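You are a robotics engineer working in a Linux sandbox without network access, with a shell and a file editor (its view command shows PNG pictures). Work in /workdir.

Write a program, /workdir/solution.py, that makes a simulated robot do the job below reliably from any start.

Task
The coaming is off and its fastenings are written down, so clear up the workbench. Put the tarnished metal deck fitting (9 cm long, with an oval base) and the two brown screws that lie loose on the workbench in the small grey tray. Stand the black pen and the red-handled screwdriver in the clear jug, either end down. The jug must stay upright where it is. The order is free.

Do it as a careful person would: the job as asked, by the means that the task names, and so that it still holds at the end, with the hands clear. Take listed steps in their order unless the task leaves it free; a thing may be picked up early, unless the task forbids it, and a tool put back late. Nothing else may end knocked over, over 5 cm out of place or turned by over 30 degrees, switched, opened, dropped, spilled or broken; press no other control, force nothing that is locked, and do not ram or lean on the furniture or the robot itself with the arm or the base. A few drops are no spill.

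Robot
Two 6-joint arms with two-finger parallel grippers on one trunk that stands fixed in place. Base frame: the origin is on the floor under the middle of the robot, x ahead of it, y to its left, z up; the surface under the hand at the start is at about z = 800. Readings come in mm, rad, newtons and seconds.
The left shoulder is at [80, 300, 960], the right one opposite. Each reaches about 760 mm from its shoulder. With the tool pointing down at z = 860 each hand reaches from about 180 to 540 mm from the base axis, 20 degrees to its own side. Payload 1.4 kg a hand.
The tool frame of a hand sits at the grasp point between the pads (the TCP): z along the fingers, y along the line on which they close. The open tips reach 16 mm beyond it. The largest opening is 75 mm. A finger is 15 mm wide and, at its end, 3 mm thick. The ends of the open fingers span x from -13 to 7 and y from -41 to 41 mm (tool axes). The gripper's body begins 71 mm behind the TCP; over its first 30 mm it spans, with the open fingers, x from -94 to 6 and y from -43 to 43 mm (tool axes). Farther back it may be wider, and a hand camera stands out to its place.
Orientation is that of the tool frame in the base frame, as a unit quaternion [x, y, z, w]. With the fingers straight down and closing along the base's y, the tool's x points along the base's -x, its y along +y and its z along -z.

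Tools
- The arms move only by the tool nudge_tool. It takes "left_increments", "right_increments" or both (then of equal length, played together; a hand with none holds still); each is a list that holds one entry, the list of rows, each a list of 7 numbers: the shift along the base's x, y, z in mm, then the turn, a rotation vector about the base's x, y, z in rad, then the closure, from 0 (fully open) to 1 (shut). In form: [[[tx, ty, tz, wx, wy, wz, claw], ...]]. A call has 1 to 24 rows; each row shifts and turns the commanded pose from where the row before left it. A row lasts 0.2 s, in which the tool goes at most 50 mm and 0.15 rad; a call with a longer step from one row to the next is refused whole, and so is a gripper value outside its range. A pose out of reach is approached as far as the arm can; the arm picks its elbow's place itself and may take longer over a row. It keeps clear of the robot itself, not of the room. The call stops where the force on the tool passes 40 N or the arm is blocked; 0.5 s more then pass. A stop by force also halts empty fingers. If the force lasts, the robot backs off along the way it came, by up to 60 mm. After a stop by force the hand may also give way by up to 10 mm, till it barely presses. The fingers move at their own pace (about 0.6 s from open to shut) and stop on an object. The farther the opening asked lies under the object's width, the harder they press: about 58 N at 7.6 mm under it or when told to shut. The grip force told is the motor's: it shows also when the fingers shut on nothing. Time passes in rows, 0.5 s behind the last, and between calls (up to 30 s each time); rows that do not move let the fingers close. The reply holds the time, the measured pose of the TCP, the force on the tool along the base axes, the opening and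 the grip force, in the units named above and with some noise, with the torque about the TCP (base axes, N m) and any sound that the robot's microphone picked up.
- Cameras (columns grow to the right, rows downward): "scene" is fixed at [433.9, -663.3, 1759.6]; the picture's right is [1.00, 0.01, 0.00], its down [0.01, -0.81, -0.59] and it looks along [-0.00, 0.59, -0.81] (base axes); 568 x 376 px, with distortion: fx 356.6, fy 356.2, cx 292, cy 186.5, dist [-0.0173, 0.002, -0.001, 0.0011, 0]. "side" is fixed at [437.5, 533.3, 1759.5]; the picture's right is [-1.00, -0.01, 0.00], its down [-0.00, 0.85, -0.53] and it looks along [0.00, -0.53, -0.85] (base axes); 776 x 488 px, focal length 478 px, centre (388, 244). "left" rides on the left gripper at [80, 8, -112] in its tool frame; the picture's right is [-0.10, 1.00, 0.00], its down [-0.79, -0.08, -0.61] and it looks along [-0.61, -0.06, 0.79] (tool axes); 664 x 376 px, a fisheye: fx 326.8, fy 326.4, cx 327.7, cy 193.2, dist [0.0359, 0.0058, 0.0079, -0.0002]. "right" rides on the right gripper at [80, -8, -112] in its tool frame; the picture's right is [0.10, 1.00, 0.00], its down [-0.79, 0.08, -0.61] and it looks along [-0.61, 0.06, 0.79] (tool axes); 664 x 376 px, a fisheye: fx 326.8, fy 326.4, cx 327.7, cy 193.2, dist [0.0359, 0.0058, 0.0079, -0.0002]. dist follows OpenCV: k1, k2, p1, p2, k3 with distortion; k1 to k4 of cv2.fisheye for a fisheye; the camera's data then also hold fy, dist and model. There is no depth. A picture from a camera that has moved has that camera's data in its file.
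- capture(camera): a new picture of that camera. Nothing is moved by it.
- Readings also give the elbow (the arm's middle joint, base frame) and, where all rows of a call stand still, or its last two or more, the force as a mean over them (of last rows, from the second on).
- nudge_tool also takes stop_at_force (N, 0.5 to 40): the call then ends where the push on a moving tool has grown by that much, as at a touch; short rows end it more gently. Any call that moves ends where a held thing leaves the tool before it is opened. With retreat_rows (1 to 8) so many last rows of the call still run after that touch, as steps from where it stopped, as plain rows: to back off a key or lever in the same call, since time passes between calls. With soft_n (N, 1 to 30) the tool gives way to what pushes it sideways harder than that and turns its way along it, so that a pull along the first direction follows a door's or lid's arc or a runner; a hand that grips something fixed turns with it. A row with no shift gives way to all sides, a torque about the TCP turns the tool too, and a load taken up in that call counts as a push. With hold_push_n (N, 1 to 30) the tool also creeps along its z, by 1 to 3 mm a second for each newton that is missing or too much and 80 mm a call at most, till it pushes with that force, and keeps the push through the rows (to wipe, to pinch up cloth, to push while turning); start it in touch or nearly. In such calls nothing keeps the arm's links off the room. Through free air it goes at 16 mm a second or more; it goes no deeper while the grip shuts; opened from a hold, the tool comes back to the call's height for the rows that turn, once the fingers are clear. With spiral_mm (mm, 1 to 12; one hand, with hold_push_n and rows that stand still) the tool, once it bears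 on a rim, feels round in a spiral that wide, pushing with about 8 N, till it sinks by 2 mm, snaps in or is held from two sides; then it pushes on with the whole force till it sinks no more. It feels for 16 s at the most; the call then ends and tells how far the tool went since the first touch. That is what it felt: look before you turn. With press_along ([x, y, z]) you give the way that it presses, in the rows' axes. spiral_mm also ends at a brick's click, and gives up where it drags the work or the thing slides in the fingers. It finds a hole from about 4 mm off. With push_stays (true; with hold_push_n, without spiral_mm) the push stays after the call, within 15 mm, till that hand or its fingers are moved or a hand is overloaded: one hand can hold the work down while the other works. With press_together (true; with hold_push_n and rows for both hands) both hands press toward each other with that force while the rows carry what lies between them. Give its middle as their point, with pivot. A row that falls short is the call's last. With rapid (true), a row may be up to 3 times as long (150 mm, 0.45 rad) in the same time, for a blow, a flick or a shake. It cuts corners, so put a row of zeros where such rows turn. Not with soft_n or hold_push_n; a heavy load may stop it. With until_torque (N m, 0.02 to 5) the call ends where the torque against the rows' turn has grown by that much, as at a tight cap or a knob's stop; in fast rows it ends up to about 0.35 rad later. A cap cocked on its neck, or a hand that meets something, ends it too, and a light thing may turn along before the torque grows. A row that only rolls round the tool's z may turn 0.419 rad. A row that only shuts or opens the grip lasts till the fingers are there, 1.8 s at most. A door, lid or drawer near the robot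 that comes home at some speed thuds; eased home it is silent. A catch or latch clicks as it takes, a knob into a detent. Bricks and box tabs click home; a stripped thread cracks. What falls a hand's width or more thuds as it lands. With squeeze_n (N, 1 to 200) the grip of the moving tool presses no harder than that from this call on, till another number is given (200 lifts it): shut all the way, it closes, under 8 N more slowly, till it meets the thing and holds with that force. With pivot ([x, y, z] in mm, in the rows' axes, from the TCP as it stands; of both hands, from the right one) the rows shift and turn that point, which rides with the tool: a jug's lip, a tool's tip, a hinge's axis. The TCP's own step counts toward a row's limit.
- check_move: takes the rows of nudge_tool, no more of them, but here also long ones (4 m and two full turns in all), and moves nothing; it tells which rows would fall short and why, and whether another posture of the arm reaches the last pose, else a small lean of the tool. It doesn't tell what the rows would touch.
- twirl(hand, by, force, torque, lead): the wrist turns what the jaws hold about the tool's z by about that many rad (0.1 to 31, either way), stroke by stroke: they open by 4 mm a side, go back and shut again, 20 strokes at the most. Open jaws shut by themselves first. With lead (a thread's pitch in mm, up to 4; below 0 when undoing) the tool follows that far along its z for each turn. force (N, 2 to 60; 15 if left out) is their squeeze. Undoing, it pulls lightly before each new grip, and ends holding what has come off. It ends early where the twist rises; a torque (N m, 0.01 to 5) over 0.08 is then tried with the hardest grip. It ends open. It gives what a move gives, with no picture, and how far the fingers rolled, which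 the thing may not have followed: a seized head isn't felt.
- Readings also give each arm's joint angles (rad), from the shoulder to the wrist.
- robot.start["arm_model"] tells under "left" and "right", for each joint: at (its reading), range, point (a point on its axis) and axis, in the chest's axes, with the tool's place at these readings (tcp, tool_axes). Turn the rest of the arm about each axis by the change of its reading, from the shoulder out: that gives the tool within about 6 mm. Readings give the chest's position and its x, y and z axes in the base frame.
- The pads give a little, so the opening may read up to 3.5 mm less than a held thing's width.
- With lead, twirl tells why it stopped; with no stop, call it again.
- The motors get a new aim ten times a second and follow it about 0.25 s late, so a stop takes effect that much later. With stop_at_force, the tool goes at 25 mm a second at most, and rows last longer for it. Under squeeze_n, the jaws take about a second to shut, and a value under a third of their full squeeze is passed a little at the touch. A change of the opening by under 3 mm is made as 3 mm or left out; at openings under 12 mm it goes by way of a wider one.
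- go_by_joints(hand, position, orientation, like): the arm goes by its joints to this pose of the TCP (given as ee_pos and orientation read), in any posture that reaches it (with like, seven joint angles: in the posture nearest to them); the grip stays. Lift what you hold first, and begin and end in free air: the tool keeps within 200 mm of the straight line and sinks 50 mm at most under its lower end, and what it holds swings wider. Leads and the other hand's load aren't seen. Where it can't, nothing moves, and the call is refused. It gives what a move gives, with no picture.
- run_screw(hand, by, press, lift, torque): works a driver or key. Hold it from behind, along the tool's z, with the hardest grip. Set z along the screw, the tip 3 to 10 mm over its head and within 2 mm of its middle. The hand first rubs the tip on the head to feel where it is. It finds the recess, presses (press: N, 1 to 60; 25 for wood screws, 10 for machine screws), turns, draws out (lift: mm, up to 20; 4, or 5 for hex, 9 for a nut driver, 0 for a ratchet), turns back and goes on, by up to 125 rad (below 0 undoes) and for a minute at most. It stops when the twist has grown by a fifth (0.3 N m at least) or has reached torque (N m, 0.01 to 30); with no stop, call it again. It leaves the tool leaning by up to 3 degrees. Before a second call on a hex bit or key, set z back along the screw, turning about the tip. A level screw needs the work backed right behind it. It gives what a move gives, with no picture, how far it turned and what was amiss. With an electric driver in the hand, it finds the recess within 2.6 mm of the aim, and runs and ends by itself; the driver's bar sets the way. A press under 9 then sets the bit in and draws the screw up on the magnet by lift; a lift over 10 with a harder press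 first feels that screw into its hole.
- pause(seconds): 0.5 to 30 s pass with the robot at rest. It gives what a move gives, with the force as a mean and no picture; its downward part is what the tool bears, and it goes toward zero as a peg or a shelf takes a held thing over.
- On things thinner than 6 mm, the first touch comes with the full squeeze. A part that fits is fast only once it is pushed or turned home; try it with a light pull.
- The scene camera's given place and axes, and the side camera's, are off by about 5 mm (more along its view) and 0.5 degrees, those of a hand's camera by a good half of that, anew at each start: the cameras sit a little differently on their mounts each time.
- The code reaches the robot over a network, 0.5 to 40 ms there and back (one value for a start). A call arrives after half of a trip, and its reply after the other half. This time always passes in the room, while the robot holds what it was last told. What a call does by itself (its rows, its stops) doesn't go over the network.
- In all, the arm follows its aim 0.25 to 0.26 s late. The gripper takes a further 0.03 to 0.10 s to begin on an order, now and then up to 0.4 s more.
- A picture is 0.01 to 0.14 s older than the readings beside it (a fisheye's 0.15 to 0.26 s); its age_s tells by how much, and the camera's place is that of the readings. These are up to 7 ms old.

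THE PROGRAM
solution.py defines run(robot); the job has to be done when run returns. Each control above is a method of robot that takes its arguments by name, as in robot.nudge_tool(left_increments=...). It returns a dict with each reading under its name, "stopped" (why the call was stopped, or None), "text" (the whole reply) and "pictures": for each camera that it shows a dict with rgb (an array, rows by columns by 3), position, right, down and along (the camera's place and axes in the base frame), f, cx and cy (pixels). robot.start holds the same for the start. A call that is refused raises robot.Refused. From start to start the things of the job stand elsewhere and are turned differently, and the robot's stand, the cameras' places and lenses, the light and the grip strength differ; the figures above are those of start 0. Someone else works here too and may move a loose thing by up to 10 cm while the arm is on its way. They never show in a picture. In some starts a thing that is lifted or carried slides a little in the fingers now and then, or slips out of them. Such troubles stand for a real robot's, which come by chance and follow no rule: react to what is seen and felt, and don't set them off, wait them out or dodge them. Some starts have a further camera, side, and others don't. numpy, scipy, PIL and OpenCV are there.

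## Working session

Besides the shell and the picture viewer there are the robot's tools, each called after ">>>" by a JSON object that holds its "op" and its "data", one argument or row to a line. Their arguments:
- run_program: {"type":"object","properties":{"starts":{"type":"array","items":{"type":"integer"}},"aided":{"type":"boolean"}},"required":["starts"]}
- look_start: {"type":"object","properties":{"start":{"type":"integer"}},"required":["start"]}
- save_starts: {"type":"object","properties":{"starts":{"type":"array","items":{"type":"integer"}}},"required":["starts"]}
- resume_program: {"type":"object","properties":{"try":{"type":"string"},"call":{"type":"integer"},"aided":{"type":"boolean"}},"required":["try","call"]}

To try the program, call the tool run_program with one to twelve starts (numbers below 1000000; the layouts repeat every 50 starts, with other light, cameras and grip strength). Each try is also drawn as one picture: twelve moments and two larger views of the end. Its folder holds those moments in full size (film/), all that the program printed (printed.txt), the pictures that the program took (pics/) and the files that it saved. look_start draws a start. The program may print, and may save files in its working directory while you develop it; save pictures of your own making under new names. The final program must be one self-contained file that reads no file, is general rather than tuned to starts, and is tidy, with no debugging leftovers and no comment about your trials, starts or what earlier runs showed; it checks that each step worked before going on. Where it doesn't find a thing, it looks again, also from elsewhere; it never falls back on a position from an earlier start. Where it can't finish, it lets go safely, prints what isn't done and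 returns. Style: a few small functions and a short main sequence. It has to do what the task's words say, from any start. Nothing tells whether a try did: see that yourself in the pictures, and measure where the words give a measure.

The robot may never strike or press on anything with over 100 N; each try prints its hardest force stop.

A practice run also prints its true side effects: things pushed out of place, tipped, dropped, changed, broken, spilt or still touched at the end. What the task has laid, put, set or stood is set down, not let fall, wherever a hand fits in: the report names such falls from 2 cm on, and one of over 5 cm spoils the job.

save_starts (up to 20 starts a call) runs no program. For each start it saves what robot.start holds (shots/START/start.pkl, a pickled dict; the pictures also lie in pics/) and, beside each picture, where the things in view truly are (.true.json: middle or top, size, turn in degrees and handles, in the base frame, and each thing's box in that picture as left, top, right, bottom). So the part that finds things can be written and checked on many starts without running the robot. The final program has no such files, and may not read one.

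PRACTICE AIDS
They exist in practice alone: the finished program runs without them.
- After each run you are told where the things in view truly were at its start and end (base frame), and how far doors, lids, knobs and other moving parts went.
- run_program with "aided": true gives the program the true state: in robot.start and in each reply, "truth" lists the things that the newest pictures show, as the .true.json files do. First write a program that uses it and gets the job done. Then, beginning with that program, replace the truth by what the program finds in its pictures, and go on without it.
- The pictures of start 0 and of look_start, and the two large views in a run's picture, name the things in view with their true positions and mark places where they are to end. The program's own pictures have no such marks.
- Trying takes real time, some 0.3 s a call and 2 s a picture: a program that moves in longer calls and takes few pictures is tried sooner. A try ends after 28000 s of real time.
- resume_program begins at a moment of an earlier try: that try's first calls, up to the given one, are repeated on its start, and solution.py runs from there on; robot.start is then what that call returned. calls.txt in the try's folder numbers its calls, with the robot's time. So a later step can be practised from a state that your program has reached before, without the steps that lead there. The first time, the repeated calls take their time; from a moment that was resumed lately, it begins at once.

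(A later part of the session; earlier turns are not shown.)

View /workdir/v/a.png

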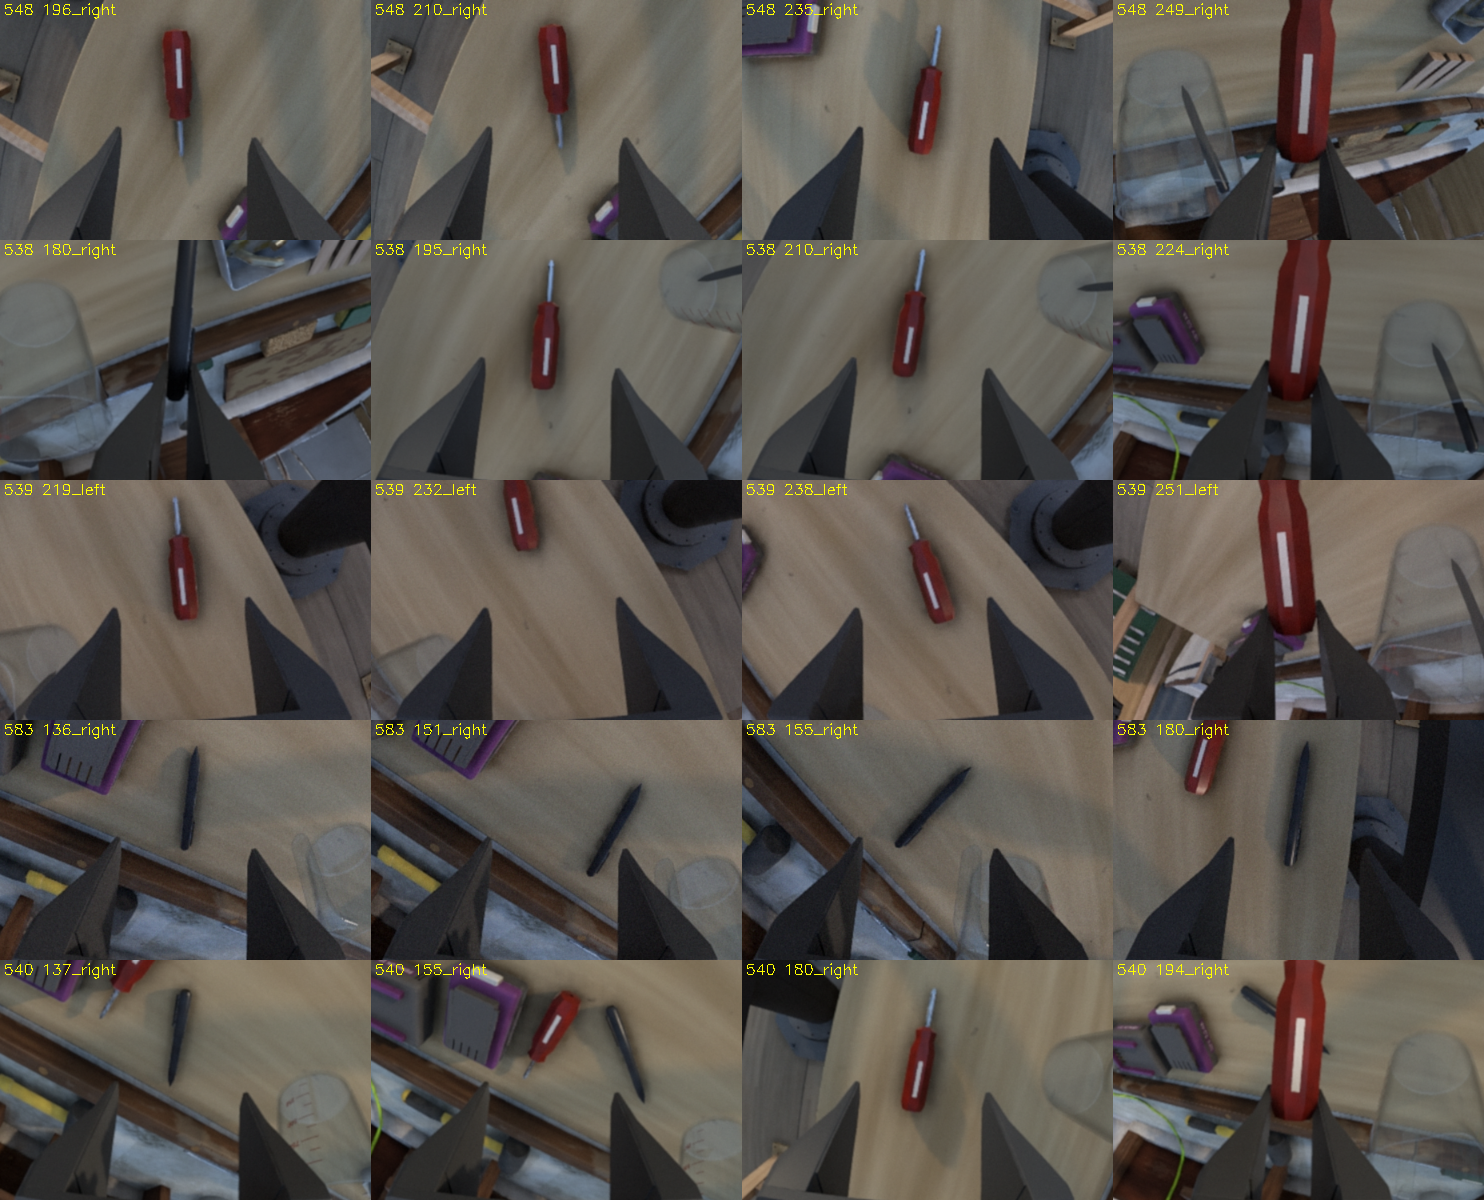

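>>> {"op": "run_program", "data": {
  "starts": [641,642,643,644,645,647,649,608,617,628],
  "aided": false
}}

```text
start 641: the program ran to its end; ended at 385 s after 217 calls; force stops 0; side effects: none; picture: runs/042_start641/film.png
truly, at the start (base frame, mm): red screwdriver middle [377.0, -107.0, 813.0], turned 142.0 degrees; measuring jug middle [545.0, -50.0, 872.0], turned 0.0 degrees; black pen middle [588.0, -209.0, 806.0], turned 108.0 degrees; old bronze screw middle [426.0, 152.0, 805.0], turned -80.0 degrees; screw tray middle [380.0, 291.0, 816.0], turned 151.0 degrees; old bronze screw middle [349.0, 73.0, 805.0], turned 64.0 degrees; fairlead middle [600.0, 176.0, 820.0], turned -65.0 degrees; spare pack release button middle [473.0, -390.0, 825.0], slid to -0.0 (shut 0.0, open 4.0); battery pack middle [530.0, -390.0, 822.0], turned 180.0 degrees; wooden wedge middle [570.0, 340.0, 809.0], turned -180.0 degrees; wooden wedge middle [570.0, 386.0, 809.0], turned -180.0 degrees; wooden wedge middle [570.0, 432.0, 809.0], turned -180.0 degrees; battery charger middle [560.0, -535.0, 824.0], turned 90.0 degrees; aft toe rail middle [688.0, 293.0, 819.0], turned 90.0 degrees; forward toe rail middle [688.0, -352.0, 819.0], turned 90.0 degrees; sanding block middle [755.0, 310.0, 815.0], turned 92.0 degrees
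truly, at the end (base frame, mm): red screwdriver middle [557.0, -57.0, 869.0], turned 168.0 degrees; measuring jug middle [545.0, -50.0, 872.0], turned 0.0 degrees; black pen middle [543.0, -21.0, 868.0], turned 51.0 degrees; screw tray middle [380.0, 291.0, 816.0], turned 151.0 degrees; old bronze screw middle [345.0, 300.0, 815.0], turned -29.0 degrees; fairlead middle [395.0, 288.0, 824.0], turned -55.0 degrees; spare pack release button middle [473.0, -390.0, 825.0], slid to -0.0 (shut 0.0, open 4.0); battery pack middle [530.0, -390.0, 822.0], turned 180.0 degrees; wooden wedge middle [570.0, 432.0, 809.0], turned -180.0 degrees; wooden wedge middle [570.0, 386.0, 809.0], turned -180.0 degrees; battery charger middle [560.0, -535.0, 824.0], turned 90.0 degrees; wooden wedge middle [570.0, 340.0, 809.0], turned -180.0 degrees; battery charger plug middle [545.0, -698.0, 875.0], turned -180.0 degrees; battery charger cord middle [558.0, -657.0, 811.0]; forward toe rail middle [688.0, -352.0, 819.0], turned 90.0 degrees
truly, parts that move: spare pack release button slides from 0 (shut) to 4 (open) mm: -0 at the start, -0 to -0 on the way, -0 at the end

start 642: the program ran to its end; ended at 447 s after 255 calls; force stops 0; side effects: none; picture: runs/042_start642/film.png
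truly, at the start (base frame, mm): red screwdriver middle [290.0, -194.0, 813.0], turned -152.0 degrees; measuring jug middle [498.0, -112.0, 872.0], turned -172.0 degrees; black pen middle [586.0, -281.0, 806.0], turned -157.0 degrees; old bronze screw middle [359.0, 147.0, 805.0], turned 131.0 degrees; screw tray middle [404.0, 272.0, 816.0], turned 104.0 degrees; old bronze screw middle [434.0, 149.0, 805.0], turned 120.0 degrees; fairlead middle [512.0, 132.0, 820.0], turned -149.0 degrees; spare pack release button middle [473.0, -440.0, 825.0], slid to -0.0 (shut 0.0, open 4.0); wooden wedge middle [570.0, 290.0, 809.0], turned -180.0 degrees; wooden wedge middle [570.0, 336.0, 809.0], turned -180.0 degrees; wooden wedge middle [570.0, 382.0, 809.0], turned -180.0 degrees; battery pack middle [530.0, -440.0, 822.0], turned 180.0 degrees; aft toe rail middle [688.0, 243.0, 819.0], turned 90.0 degrees; forward toe rail middle [688.0, -402.0, 819.0], turned 90.0 degrees; battery charger middle [560.0, -585.0, 824.0], turned 90.0 degrees; sanding block middle [755.0, 260.0, 815.0], turned 92.0 degrees
truly, at the end (base frame, mm): red screwdriver middle [545.0, -125.0, 870.0], turned 143.0 degrees; measuring jug middle [498.0, -112.0, 872.0], turned -172.0 degrees; black pen middle [524.0, -79.0, 868.0], turned 66.0 degrees; old bronze screw middle [384.0, 313.0, 807.0], turned 178.0 degrees; screw tray middle [405.0, 268.0, 816.0], turned 104.0 degrees; old bronze screw middle [391.0, 297.0, 808.0], turned -170.0 degrees; fairlead middle [408.0, 258.0, 824.0], turned -116.0 degrees; spare pack release button middle [473.0, -440.0, 825.0], slid to -0.0 (shut 0.0, open 4.0); battery pack middle [530.0, -440.0, 822.0], turned 180.0 degrees; wooden wedge middle [570.0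, 382.0, 809.0], turned -180.0 degrees; wooden wedge middle [570.0, 336.0, 809.0], turned -180.0 degrees; wooden wedge middle [570.0, 290.0, 809.0], turned -180.0 degrees; battery charger middle [560.0, -585.0, 824.0], turned 90.0 degrees; battery charger plug middle [545.0, -748.0, 875.0], turned -180.0 degrees; battery charger cord middle [558.0, -707.0, 811.0]; forward toe rail middle [688.0, -402.0, 819.0], turned 90.0 degrees
truly, parts that move: spare pack release button slides from 0 (shut) to 4 (open) mm: -0 at the start, -0 to -0 on the way, -0 at the end
the screwdriver isn't in the fingers

start 643: the program ran to its end; ended at 401 s after 216 calls; force stops 0; side effects: none; picture: runs/042_start643/film.png
truly, at the start (base frame, mm): red screwdriver middle [334.0, -82.0, 813.0], turned 144.0 degrees; measuring jug middle [481.0, 57.0, 872.0], turned 173.0 degrees; black pen middle [467.0, -201.0, 806.0], turned -28.0 degrees; old bronze screw middle [312.0, 87.0, 805.0], turned -23.0 degrees; screw tray middle [445.0, 235.0, 816.0], turned 151.0 degrees; old bronze screw middle [292.0, 310.0, 805.0], turned 81.0 degrees; fairlead middle [629.0, 131.0, 820.0], turned -94.0 degrees; spare pack release button middle [473.0, -340.0, 825.0], slid to -0.0 (shut 0.0, open 4.0); battery pack middle [530.0, -340.0, 822.0], turned 180.0 degrees; wooden wedge middle [570.0, 390.0, 809.0], turned -180.0 degrees; wooden wedge middle [570.0, 436.0, 809.0], turned -180.0 degrees; wooden wedge middle [570.0, 482.0, 809.0], turned -180.0 degrees; battery charger middle [560.0, -485.0, 824.0], turned 90.0 degrees; forward toe rail middle [688.0, -302.0, 819.0], turned 90.0 degrees; aft toe rail middle [688.0, 343.0, 819.0], turned 90.0 degrees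; battery charger cord middle [558.0, -607.0, 811.0]
truly, at the end (base frame, mm): red screwdriver middle [492.0, 84.0, 869.0], turned -85.0 degrees; measuring jug middle [481.0, 57.0, 872.0], turned 173.0 degrees; black pen middle [527.0, 66.0, 868.0], turned 12.0 degrees; old bronze screw middle [407.0, 244.0, 808.0], turned -29.0 degrees; screw tray middle [447.0, 236.0, 816.0], turned 151.0 degrees; old bronze screw middle [409.0, 252.0, 808.0], turned -27.0 degrees; fairlead middle [464.0, 234.0, 824.0], turned -38.0 degrees; spare pack release button middle [473.0, -340.0, 825.0], slid to -0.0 (shut 0.0, open 4.0); battery pack middle [530.0, -340.0, 822.0], turned 180.0 degrees; wooden wedge middle [570.0, 436.0, 809.0], turned -180.0 degrees; wooden wedge middle [570.0, 482.0, 809.0], turned -180.0 degrees; wooden wedge middle [570.0, 390.0, 809.0], turned -180.0 degrees; battery charger middle [560.0, -485.0, 824.0], turned 90.0 degrees; battery charger plug middle [545.0, -648.0, 875.0], turned -180.0 degrees; battery charger cord middle [558.0, -607.0, 811.0]; green extension plug middle [607.0, -702.0, 875.0], turned 90.0 degrees
truly, parts that move: spare pack release button slides from 0 (shut) to 4 (open) mm: -0 at the start, -0 to -0 on the way, -0 at the end

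start 644: the program ran to its end; ended at 429 s after 242 calls; force stops 0; side effects: none; picture: runs/042_start644/film.png
truly, at the start (base frame, mm): red screwdriver middle [398.0, -95.0, 813.0], turned 62.0 degrees; measuring jug middle [595.0, -50.0, 872.0], turned 0.0 degrees; black pen middle [622.0, -313.0, 806.0], turned 14.0 degrees; old bronze screw middle [489.0, 77.0, 805.0], turned -15.0 degrees; screw tray middle [601.0, 204.0, 816.0], turned -175.0 degrees; old bronze screw middle [301.0, 223.0, 805.0], turned -69.0 degrees; fairlead middle [637.0, 118.0, 820.0], turned -178.0 degrees; spare pack release button middle [523.0, -390.0, 825.0], slid to -0.0 (shut 0.0, open 4.0); battery pack middle [580.0, -390.0, 822.0], turned 180.0 degrees; wooden wedge middle [620.0, 340.0, 809.0], turned -180.0 degrees; wooden wedge middle [620.0, 386.0, 809.0], turned -180.0 degrees; wooden wedge middle [620.0, 432.0, 809.0], turned -180.0 degrees; battery charger middle [610.0, -535.0, 824.0], turned 90.0 degrees; aft toe rail middle [738.0, 293.0, 819.0], turned 90.0 degrees; forward toe rail middle [738.0, -352.0, 819.0], turned 90.0 degrees; sanding block middle [805.0, 310.0, 815.0], turned 92.0 degrees
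truly, at the end (base frame, mm): red screwdriver middle [610.0, -56.0, 869.0], turned -161.0 degrees; measuring jug middle [595.0, -50.0, 872.0], turned 0.0 degrees; black pen middle [590.0, -20.0, 868.0], turned 69.0 degrees; old bronze screw middle [631.0, 218.0, 808.0], turned -85.0 degrees; screw tray middle [604.0, 202.0, 816.0], turned -175.0 degrees; old bronze screw middle [640.0, 198.0, 809.0], turned 93.0 degrees; fairlead middle [597.0, 198.0, 824.0], turned 153.0 degrees; spare pack release button middle [523.0, -390.0, 825.0], slid to -0.0 (shut 0.0, open 4.0); battery pack middle [580.0, -390.0, 822.0], turned 180.0 degrees; wooden wedge middle [620.0, 432.0, 809.0], turned -180.0 degrees; wooden wedge middle [620.0, 386.0, 809.0], turned -180.0 degrees; battery charger middle [610.0, -535.0, 824.0], turned 90.0 degrees; wooden wedge middle [620.0, 340.0, 809.0], turned -180.0 degrees; battery charger plug middle [595.0, -698.0, 875.0], turned -180.0 degrees; battery charger cord middle [608.0, -657.0, 811.0]
truly, parts that move: spare pack release button slides from 0 (shut) to 4 (open) mm: -0 at the start, -0 to -0 on the way, -0 at the end

start 645: the program ran to its end; ended at 383 s after 217 calls; force stops 0; side effects: none; picture: runs/042_start645/film.png
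truly, at the start (base frame, mm): red screwdriver middle [382.0, -199.0, 813.0], turned 119.0 degrees; measuring jug middle [558.0, -115.0, 872.0], turned -79.0 degrees; black pen middle [521.0, -302.0, 806.0], turned 93.0 degrees; old bronze screw middle [311.0, 36.0, 805.0], turned 106.0 degrees; screw tray middle [421.0, 155.0, 816.0], turned -76.0 degrees; old bronze screw middle [464.0, 43.0, 805.0], turned -25.0 degrees; fairlead middle [611.0, 79.0, 820.0], turned 171.0 degrees; spare pack release button middle [473.0, -440.0, 825.0], slid to -0.0 (shut 0.0, open 4.0); wooden wedge middle [570.0, 290.0, 809.0], turned -180.0 degrees; wooden wedge middle [570.0, 336.0, 809.0], turned -180.0 degrees; wooden wedge middle [570.0, 382.0, 809.0], turned -180.0 degrees; battery pack middle [530.0, -440.0, 822.0], turned 180.0 degrees; aft toe rail middle [688.0, 243.0, 819.0], turned 90.0 degrees; forward toe rail middle [688.0, -402.0, 819.0], turned 90.0 degrees; battery charger middle [560.0, -585.0, 824.0], turned 90.0 degrees; sanding block middle [755.0, 260.0, 815.0], turned 92.0 degrees
truly, at the end (base frame, mm): red screwdriver middle [584.0, -105.0, 869.0], turned 163.0 degrees; measuring jug middle [558.0, -115.0, 872.0], turned -79.0 degrees; black pen middle [565.0, -69.0, 868.0], turned 76.0 degrees; old bronze screw middle [402.0, 183.0, 808.0], turned -152.0 degrees; screw tray middle [421.0, 152.0, 816.0], turned -76.0 degrees; old bronze screw middle [396.0, 187.0, 811.0], turned 2.0 degrees; fairlead middle [423.0, 138.0, 824.0], turned 91.0 degrees; spare pack release button middle [473.0, -440.0, 825.0], slid to -0.0 (shut 0.0, open 4.0); battery pack middle [530.0, -440.0, 822.0], turned 180.0 degrees; wooden wedge middle [570.0, 382.0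, 809.0], turned -180.0 degrees; wooden wedge middle [570.0, 336.0, 809.0], turned -180.0 degrees; battery charger middle [560.0, -585.0, 824.0], turned 90.0 degrees; wooden wedge middle [570.0, 290.0, 809.0], turned -180.0 degrees; battery charger plug middle [545.0, -748.0, 875.0], turned -180.0 degrees; battery charger cord middle [558.0, -707.0, 811.0]; forward toe rail middle [688.0, -402.0, 819.0], turned 90.0 degrees
truly, parts that move: spare pack release button slides from 0 (shut) to 4 (open) mm: -0 at the start, -0 to -0 on the way, -0 at the end

start 647: the program ran to its end; ended at 327 s after 193 calls; force stops 0; side effects: none; picture: runs/042_start647/film.png
truly, at the start (base frame, mm): red screwdriver middle [323.0, -250.0, 813.0], turned -115.0 degrees; measuring jug middle [536.0, -69.0, 872.0], turned 98.0 degrees; black pen middle [427.0, -331.0, 806.0], turned -80.0 degrees; old bronze screw middle [439.0, 127.0, 805.0], turned -35.0 degrees; screw tray middle [423.0, 381.0, 816.0], turned 31.0 degrees; old bronze screw middle [321.0, 259.0, 805.0], turned -136.0 degrees; fairlead middle [587.0, 220.0, 820.0], turned 98.0 degrees; spare pack release button middle [473.0, -340.0, 825.0], slid to -0.0 (shut 0.0, open 4.0); battery pack middle [530.0, -340.0, 822.0], turned 180.0 degrees; wooden wedge middle [570.0, 390.0, 809.0], turned -180.0 degrees; wooden wedge middle [570.0, 436.0, 809.0], turned -180.0 degrees; wooden wedge middle [570.0, 482.0, 809.0], turned -180.0 degrees; battery charger middle [560.0, -485.0, 824.0], turned 90.0 degrees; forward toe rail middle [688.0, -302.0, 819.0], turned 90.0 degrees; aft toe rail middle [688.0, 343.0, 819.0], turned 90.0 degrees; battery charger cord middle [558.0, -607.0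, 811.0]
truly, at the end (base frame, mm): red screwdriver middle [547.0, -58.0, 869.0], turned -109.0 degrees; measuring jug middle [536.0, -69.0, 872.0], turned 98.0 degrees; black pen middle [569.0, -95.0, 867.0], turned -11.0 degrees; old bronze screw middle [434.0, 410.0, 809.0], turned -61.0 degrees; screw tray middle [420.0, 378.0, 816.0], turned 31.0 degrees; old bronze screw middle [444.0, 407.0, 808.0], turned 121.0 degrees; fairlead middle [408.0, 371.0, 824.0], turned 174.0 degrees; spare pack release button middle [473.0, -340.0, 825.0], slid to -0.0 (shut 0.0, open 4.0); battery pack middle [530.0, -340.0, 822.0], turned 180.0 degrees; wooden wedge middle [570.0, 436.0, 809.0], turned -180.0 degrees; battery charger middle [560.0, -485.0, 824.0], turned 90.0 degrees; wooden wedge middle [570.0, 482.0, 809.0], turned -180.0 degrees; wooden wedge middle [570.0, 390.0, 809.0], turned -180.0 degrees; battery charger plug middle [545.0, -648.0, 875.0], turned -180.0 degrees; battery charger cord middle [558.0, -607.0, 811.0]; green extension plug middle [607.0, -702.0, 875.0], turned 90.0 degrees
truly, parts that move: spare pack release button slides from 0 (shut) to 4 (open) mm: -0 at the start, -0 to -0 on the way, -0 at the end

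start 649: the program ran to its end; ended at 460 s after 260 calls; force stops 0; side effects: none; picture: runs/042_start649/film.png
truly, at the start (base frame, mm): red screwdriver middle [471.0, -185.0, 813.0], turned 32.0 degrees; measuring jug middle [545.0, -50.0, 872.0], turned 0.0 degrees; black pen middle [542.0, -312.0, 806.0], turned 165.0 degrees; old bronze screw middle [427.0, 56.0, 805.0], turned -159.0 degrees; screw tray middle [492.0, 215.0, 816.0], turned 178.0 degrees; old bronze screw middle [270.0, 288.0, 805.0], turned -96.0 degrees; fairlead middle [504.0, 86.0, 820.0], turned 62.0 degrees; spare pack release button middle [473.0, -390.0, 825.0], slid to -0.0 (shut 0.0, open 4.0); battery pack middle [530.0, -390.0, 822.0], turned 180.0 degrees; wooden wedge middle [570.0, 340.0, 809.0], turned -180.0 degrees; wooden wedge middle [570.0, 386.0, 809.0], turned -180.0 degrees; wooden wedge middle [570.0, 432.0, 809.0], turned -180.0 degrees; battery charger middle [560.0, -535.0, 824.0], turned 90.0 degrees; aft toe rail middle [688.0, 293.0, 819.0], turned 90.0 degrees; forward toe rail middle [688.0, -352.0, 819.0], turned 90.0 degrees; sanding block middle [755.0, 310.0, 815.0], turned 92.0 degrees
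truly, at the end (base frame, mm): red screwdriver middle [537.0, -22.0, 869.0], turned -100.0 degrees; measuring jug middle [545.0, -50.0, 872.0], turned 0.0 degrees; black pen middle [558.0, -58.0, 867.0], turned -15.0 degrees; old bronze screw middle [525.0, 233.0, 807.0], turned -114.0 degrees; screw tray middle [492.0, 220.0, 816.0], turned 176.0 degrees; old bronze screw middle [538.0, 227.0, 807.0], turned -103.0 degrees; fairlead middle [473.0, 225.0, 824.0], turned -150.0 degrees; spare pack release button middle [473.0, -390.0, 825.0], slid to -0.0 (shut 0.0, open 4.0); battery pack middle [530.0, -390.0, 822.0], turned 180.0 degrees; wooden wedge middle [570.0, 432.0, 809.0], turned -180.0 degrees; wooden wedge middle [570.0, 386.0, 809.0], turned -180.0 degrees; battery charger middle [560.0, -535.0, 824.0], turned 90.0 degrees; wooden wedge middle [570.0, 340.0, 809.0], turned -180.0 degrees; battery charger plug middle [545.0, -698.0, 875.0], turned -180.0 degrees; battery charger cord middle [558.0, -657.0, 811.0]; forward toe rail middle [688.0, -352.0, 819.0], turned 90.0 degrees
truly, parts that move: spare pack release button slides from 0 (shut) to 4 (open) mm: -0 at the start, -0 to -0 on the way, -0 at the end
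the screw isn't in the fingers

start 608: the program ran to its end; ended at 377 s after 215 calls; force stops 0; side effects: none; picture: runs/042_start608/film.png
truly, at the start (base frame, mm): red screwdriver middle [438.0, -203.0, 813.0], turned -84.0 degrees; measuring jug middle [539.0, -31.0, 872.0], turned 89.0 degrees; black pen middle [602.0, -178.0, 806.0], turned -157.0 degrees; old bronze screw middle [454.0, 95.0, 805.0], turned -150.0 degrees; screw tray middle [446.0, 327.0, 816.0], turned -127.0 degrees; old bronze screw middle [340.0, 257.0, 805.0], turned -122.0 degrees; fairlead middle [672.0, 146.0, 820.0], turned -78.0 degrees; battery pack middle [580.0, -390.0, 822.0], turned 180.0 degrees; wooden wedge middle [620.0, 340.0, 809.0], turned -180.0 degrees; wooden wedge middle [620.0, 386.0, 809.0], turned -180.0 degrees; wooden wedge middle [620.0, 432.0, 809.0], turned -180.0 degrees; battery charger middle [610.0, -535.0, 824.0], turned 90.0 degrees; aft toe rail middle [738.0, 293.0, 819.0], turned 90.0 degrees; forward toe rail middle [738.0, -352.0, 819.0], turned 90.0 degrees; sanding block middle [805.0, 310.0, 815.0], turned 92.0 degrees; battery charger cord middle [608.0, -657.0, 811.0]
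truly, at the end (base frame, mm): red screwdriver middle [552.0, -19.0, 869.0], turned -103.0 degrees; measuring jug middle [539.0, -31.0, 872.0], turned 89.0 degrees; black pen middle [570.0, -56.0, 868.0], turned -24.0 degrees; old bronze screw middle [455.0, 351.0, 809.0], turned 135.0 degrees; screw tray middle [442.0, 323.0, 816.0], turned -126.0 degrees; old bronze screw middle [464.0, 378.0, 807.0], turned 151.0 degrees; fairlead middle [437.0, 306.0, 824.0], turned 38.0 degrees; spare pack release button middle [523.0, -390.0, 825.0], slid to -0.0 (shut 0.0, open 4.0); battery pack middle [580.0, -390.0, 822.0], turned 180.0 degrees; wooden wedge middle [620.0, 432.0, 809.0], turned -180.0 degrees; wooden wedge middle [620.0, 386.0, 809.0], turned -180.0 degrees; battery charger middle [610.0, -535.0, 824.0], turned 90.0 degrees; wooden wedge middle [620.0, 340.0, 809.0], turned -180.0 degrees; battery charger plug middle [595.0, -698.0, 875.0], turned -180.0 degrees; battery charger cord middle [608.0, -657.0, 811.0]
truly, parts that move: spare pack release button slides from 0 (shut) to 4 (open) mm: -0 at the start, -0 to -0 on the way, -0 at the end

start 617: the program ran to its end; ended at 335 s after 191 calls; force stops 0; side effects: none; picture: runs/042_start617/film.png
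truly, at the start (base frame, mm): red screwdriver middle [365.0, -174.0, 813.0], turned 164.0 degrees; measuring jug middle [595.0, -50.0, 872.0], turned 0.0 degrees; black pen middle [518.0, -257.0, 806.0], turned -133.0 degrees; old bronze screw middle [543.0, 111.0, 805.0], turned 119.0 degrees; screw tray middle [476.0, 279.0, 816.0], turned 0.0 degrees; old bronze screw middle [300.0, 116.0, 805.0], turned -30.0 degrees; fairlead middle [651.0, 104.0, 820.0], turned 43.0 degrees; spare pack release button middle [523.0, -390.0, 825.0], slid to -0.0 (shut 0.0, open 4.0); battery pack middle [580.0, -390.0, 822.0], turned 180.0 degrees; wooden wedge middle [620.0, 340.0, 809.0], turned -180.0 degrees; wooden wedge middle [620.0, 386.0, 809.0], turned -180.0 degrees; wooden wedge middle [620.0, 432.0, 809.0], turned -180.0 degrees; battery charger middle [610.0, -535.0, 824.0], turned 90.0 degrees; aft toe rail middle [738.0, 293.0, 819.0], turned 90.0 degrees; forward toe rail middle [738.0, -352.0, 819.0], turned 90.0 degrees; sanding block middle [805.0, 310.0, 815.0], turned 92.0 degrees
truly, at the end (base frame, mm): red screwdriver middle [606.0, -60.0, 869.0], turned 165.0 degrees; measuring jug middle [595.0, -50.0, 872.0], turned 0.0 degrees; black pen middle [598.0, -24.0, 868.0], turned 28.0 degrees; old bronze screw middle [503.0, 292.0, 809.0], turned -178.0 degrees; screw tray middle [474.0, 274.0, 816.0], turned 1.0 degrees; old bronze screw middle [514.0, 288.0, 811.0], turned -97.0 degrees; fairlead middle [471.0, 265.0, 824.0], turned -11.0 degrees; spare pack release button middle [523.0, -390.0, 825.0], slid to -0.0 (shut 0.0, open 4.0); battery pack middle [580.0, -390.0, 822.0], turned 180.0 degrees; wooden wedge middle [620.0, 432.0, 809.0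], turned -180.0 degrees; wooden wedge middle [620.0, 386.0, 809.0], turned -180.0 degrees; battery charger middle [610.0, -535.0, 824.0], turned 90.0 degrees; wooden wedge middle [620.0, 340.0, 809.0], turned -180.0 degrees; battery charger plug middle [595.0, -698.0, 875.0], turned -180.0 degrees; battery charger cord middle [608.0, -657.0, 811.0]
truly, parts that move: spare pack release button slides from 0 (shut) to 4 (open) mm: -0 at the start, -0 to -0 on the way, -0 at the end

start 628: the program ran to its end; ended at 390 s after 224 calls; force stops 0; side effects: none; picture: runs/042_start628/film.png
truly, at the start (base frame, mm): red screwdriver middle [402.0, -368.0, 813.0], turned -134.0 degrees; measuring jug middle [441.0, -103.0, 872.0], turned 150.0 degrees; black pen middle [635.0, -136.0, 806.0], turned 79.0 degrees; old bronze screw middle [430.0, 79.0, 805.0], turned -30.0 degrees; screw tray middle [467.0, 192.0, 816.0], turned 18.0 degrees; old bronze screw middle [327.0, 292.0, 805.0], turned 17.0 degrees; fairlead middle [652.0, 210.0, 820.0], turned 150.0 degrees; spare pack release button middle [523.0, -390.0, 825.0], slid to -0.0 (shut 0.0, open 4.0); battery pack middle [580.0, -390.0, 822.0], turned 180.0 degrees; wooden wedge middle [620.0, 340.0, 809.0], turned -180.0 degrees; wooden wedge middle [620.0, 386.0, 809.0], turned -180.0 degrees; wooden wedge middle [620.0, 432.0, 809.0], turned -180.0 degrees; battery charger middle [610.0, -535.0, 824.0], turned 90.0 degrees; aft toe rail middle [738.0, 293.0, 819.0], turned 90.0 degrees; forward toe rail middle [738.0, -352.0, 819.0], turned 90.0 degrees; sanding block middle [805.0, 310.0, 815.0], turned 92.0 degrees
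truly, at the end (base frame, mm): red screwdriver middle [485.0, -123.0, 868.0], turned 138.0 degrees; measuring jug middle [442.0, -103.0, 872.0], turned 150.0 degrees; black pen middle [459.0, -80.0, 868.0], turned 63.0 degrees; old bronze screw middle [501.0, 228.0, 810.0], turned -51.0 degrees; screw tray middle [466.0, 191.0, 816.0], turned 18.0 degrees; old bronze screw middle [491.0, 221.0, 808.0], turned -88.0 degrees; fairlead middle [465.0, 185.0, 824.0], turned -175.0 degrees; spare pack release button middle [523.0, -390.0, 825.0], slid to -0.0 (shut 0.0, open 4.0); battery pack middle [580.0, -390.0, 822.0], turned 180.0 degrees; wooden wedge middle [620.0, 432.0, 809.0], turned -180.0 degrees; wooden wedge middle [620.0, 386.0, 809.0], turned -180.0 degrees; battery charger middle [610.0, -535.0, 824.0], turned 90.0 degrees; wooden wedge middle [620.0, 340.0, 809.0], turned -180.0 degrees; battery charger plug middle [595.0, -698.0, 875.0], turned -180.0 degrees; battery charger cord middle [608.0, -657.0, 811.0]
truly, parts that move: spare pack release button slides from 0 (shut) to 4 (open) mm: -0 at the start, -0 to -0 on the way, -0 at the end
```

```bash
cd /workdir; export OMP_NUM_THREADS=1 OPENBLAS_NUM_THREADS=1
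cmp solution.py runs/042_start628/solution.py && echo same_as_run
python3 crop.py 042_start641:380,291
python3 - <<'E'
import numpy as np
# start: jug(x,y,yaw), driver, pen, tray(x,y,yaw), things in the tray
D={641:((545,-50,0),(557,-57),(543,-21),(380,291,151),[(345,300),(395,288)]),
642:((498,-112,-172),(545,-125),(524,-79),(405,268,104),[(384,313),(391,297),(408,258)]),
643:((481,57,173),(492,84),(527,66),(447,236,151),[(407,244),(409,252),(464,234)]),
644:((595,-50,0),(610,-56),(590,-20),(604,202,-175),[(631,218),(640,198),(597,198)]),
645:((558,-115,-79),(584,-105),(565,-69),(421,152,-76),[(402,183),(396,187),(423,138)]),
647:((536,-69,98),(547,-58),(569,-95),(420,378,31),[(434,410),(444,407),(408,371)]),
649:((545,-50,0),(537,-22),(558,-58),(492,220,176),[(525,233),(538,227),(473,225)]),
608:((539,-31,89),(552,-19),(570,-56),(442,323,-126),[(455,351),(464,378),(437,306)]),
617:((595,-50,0),(606,-60),(598,-24),(474,274,1),[(503,292),(514,288),(471,265)]),
628:((442,-103,150),(485,-123),(459,-80),(466,191,18),[(501,228),(491,221),(465,185)])}
for s,(j,d,p,t,th) in D.items():
    c=complex(*j[:2])-16*np.exp(1j*np.radians(j[2]))
    q=[(complex(*x)-complex(*t[:2]))*np.exp(-1j*np.radians(t[2])) for x in th]
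    print(s,'from jug axis (wall ~55):',round(abs(complex(*d)-c)),round(abs(complex(*p)-c)),' in tray (walls 65,45):',[(round(z.real),round(z.imag)) for z in q])
E
```

```text
same_as_run
641 from jug axis (wall ~55): 29 32  in tray (walls 65,45): [(35, 9), (-15, -5)]
642 from jug axis (wall ~55): 35 32  in tray (walls 65,45): [(49, 9), (32, 7), (-10, 0)]
643 from jug axis (wall ~55): 29 32  in tray (walls 65,45): [(39, 12), (41, 4), (-16, -6)]
644 from jug axis (wall ~55): 32 32  in tray (walls 65,45): [(-28, -14), (-36, 7), (7, 3)]
645 from jug axis (wall ~55): 30 32  in tray (walls 65,45): [(-35, -11), (-40, -16), (14, -1)]
647 from jug axis (wall ~55): 28 32  in tray (walls 65,45): [(28, 20), (36, 12), (-14, 0)]
649 from jug axis (wall ~55): 29 30  in tray (walls 65,45): [(-32, -15), (-45, -10), (19, -4)]
608 from jug axis (wall ~55): 31 33  in tray (walls 65,45): [(-30, -6), (-57, -15), (17, 6)]
617 from jug axis (wall ~55): 29 32  in tray (walls 65,45): [(29, 17), (40, 13), (-3, -9)]
628 from jug axis (wall ~55): 32 31  in tray (walls 65,45): [(45, 24), (33, 21), (-3, -5)]
```

View /workdir/v/a.png

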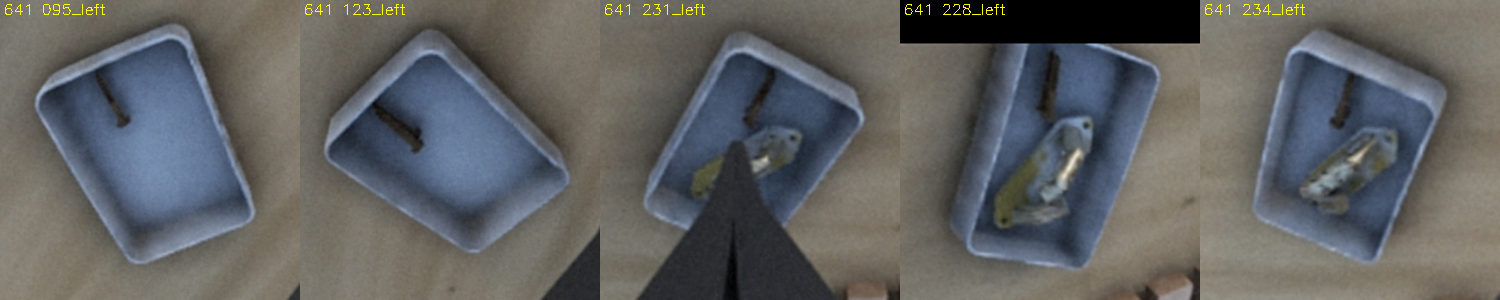

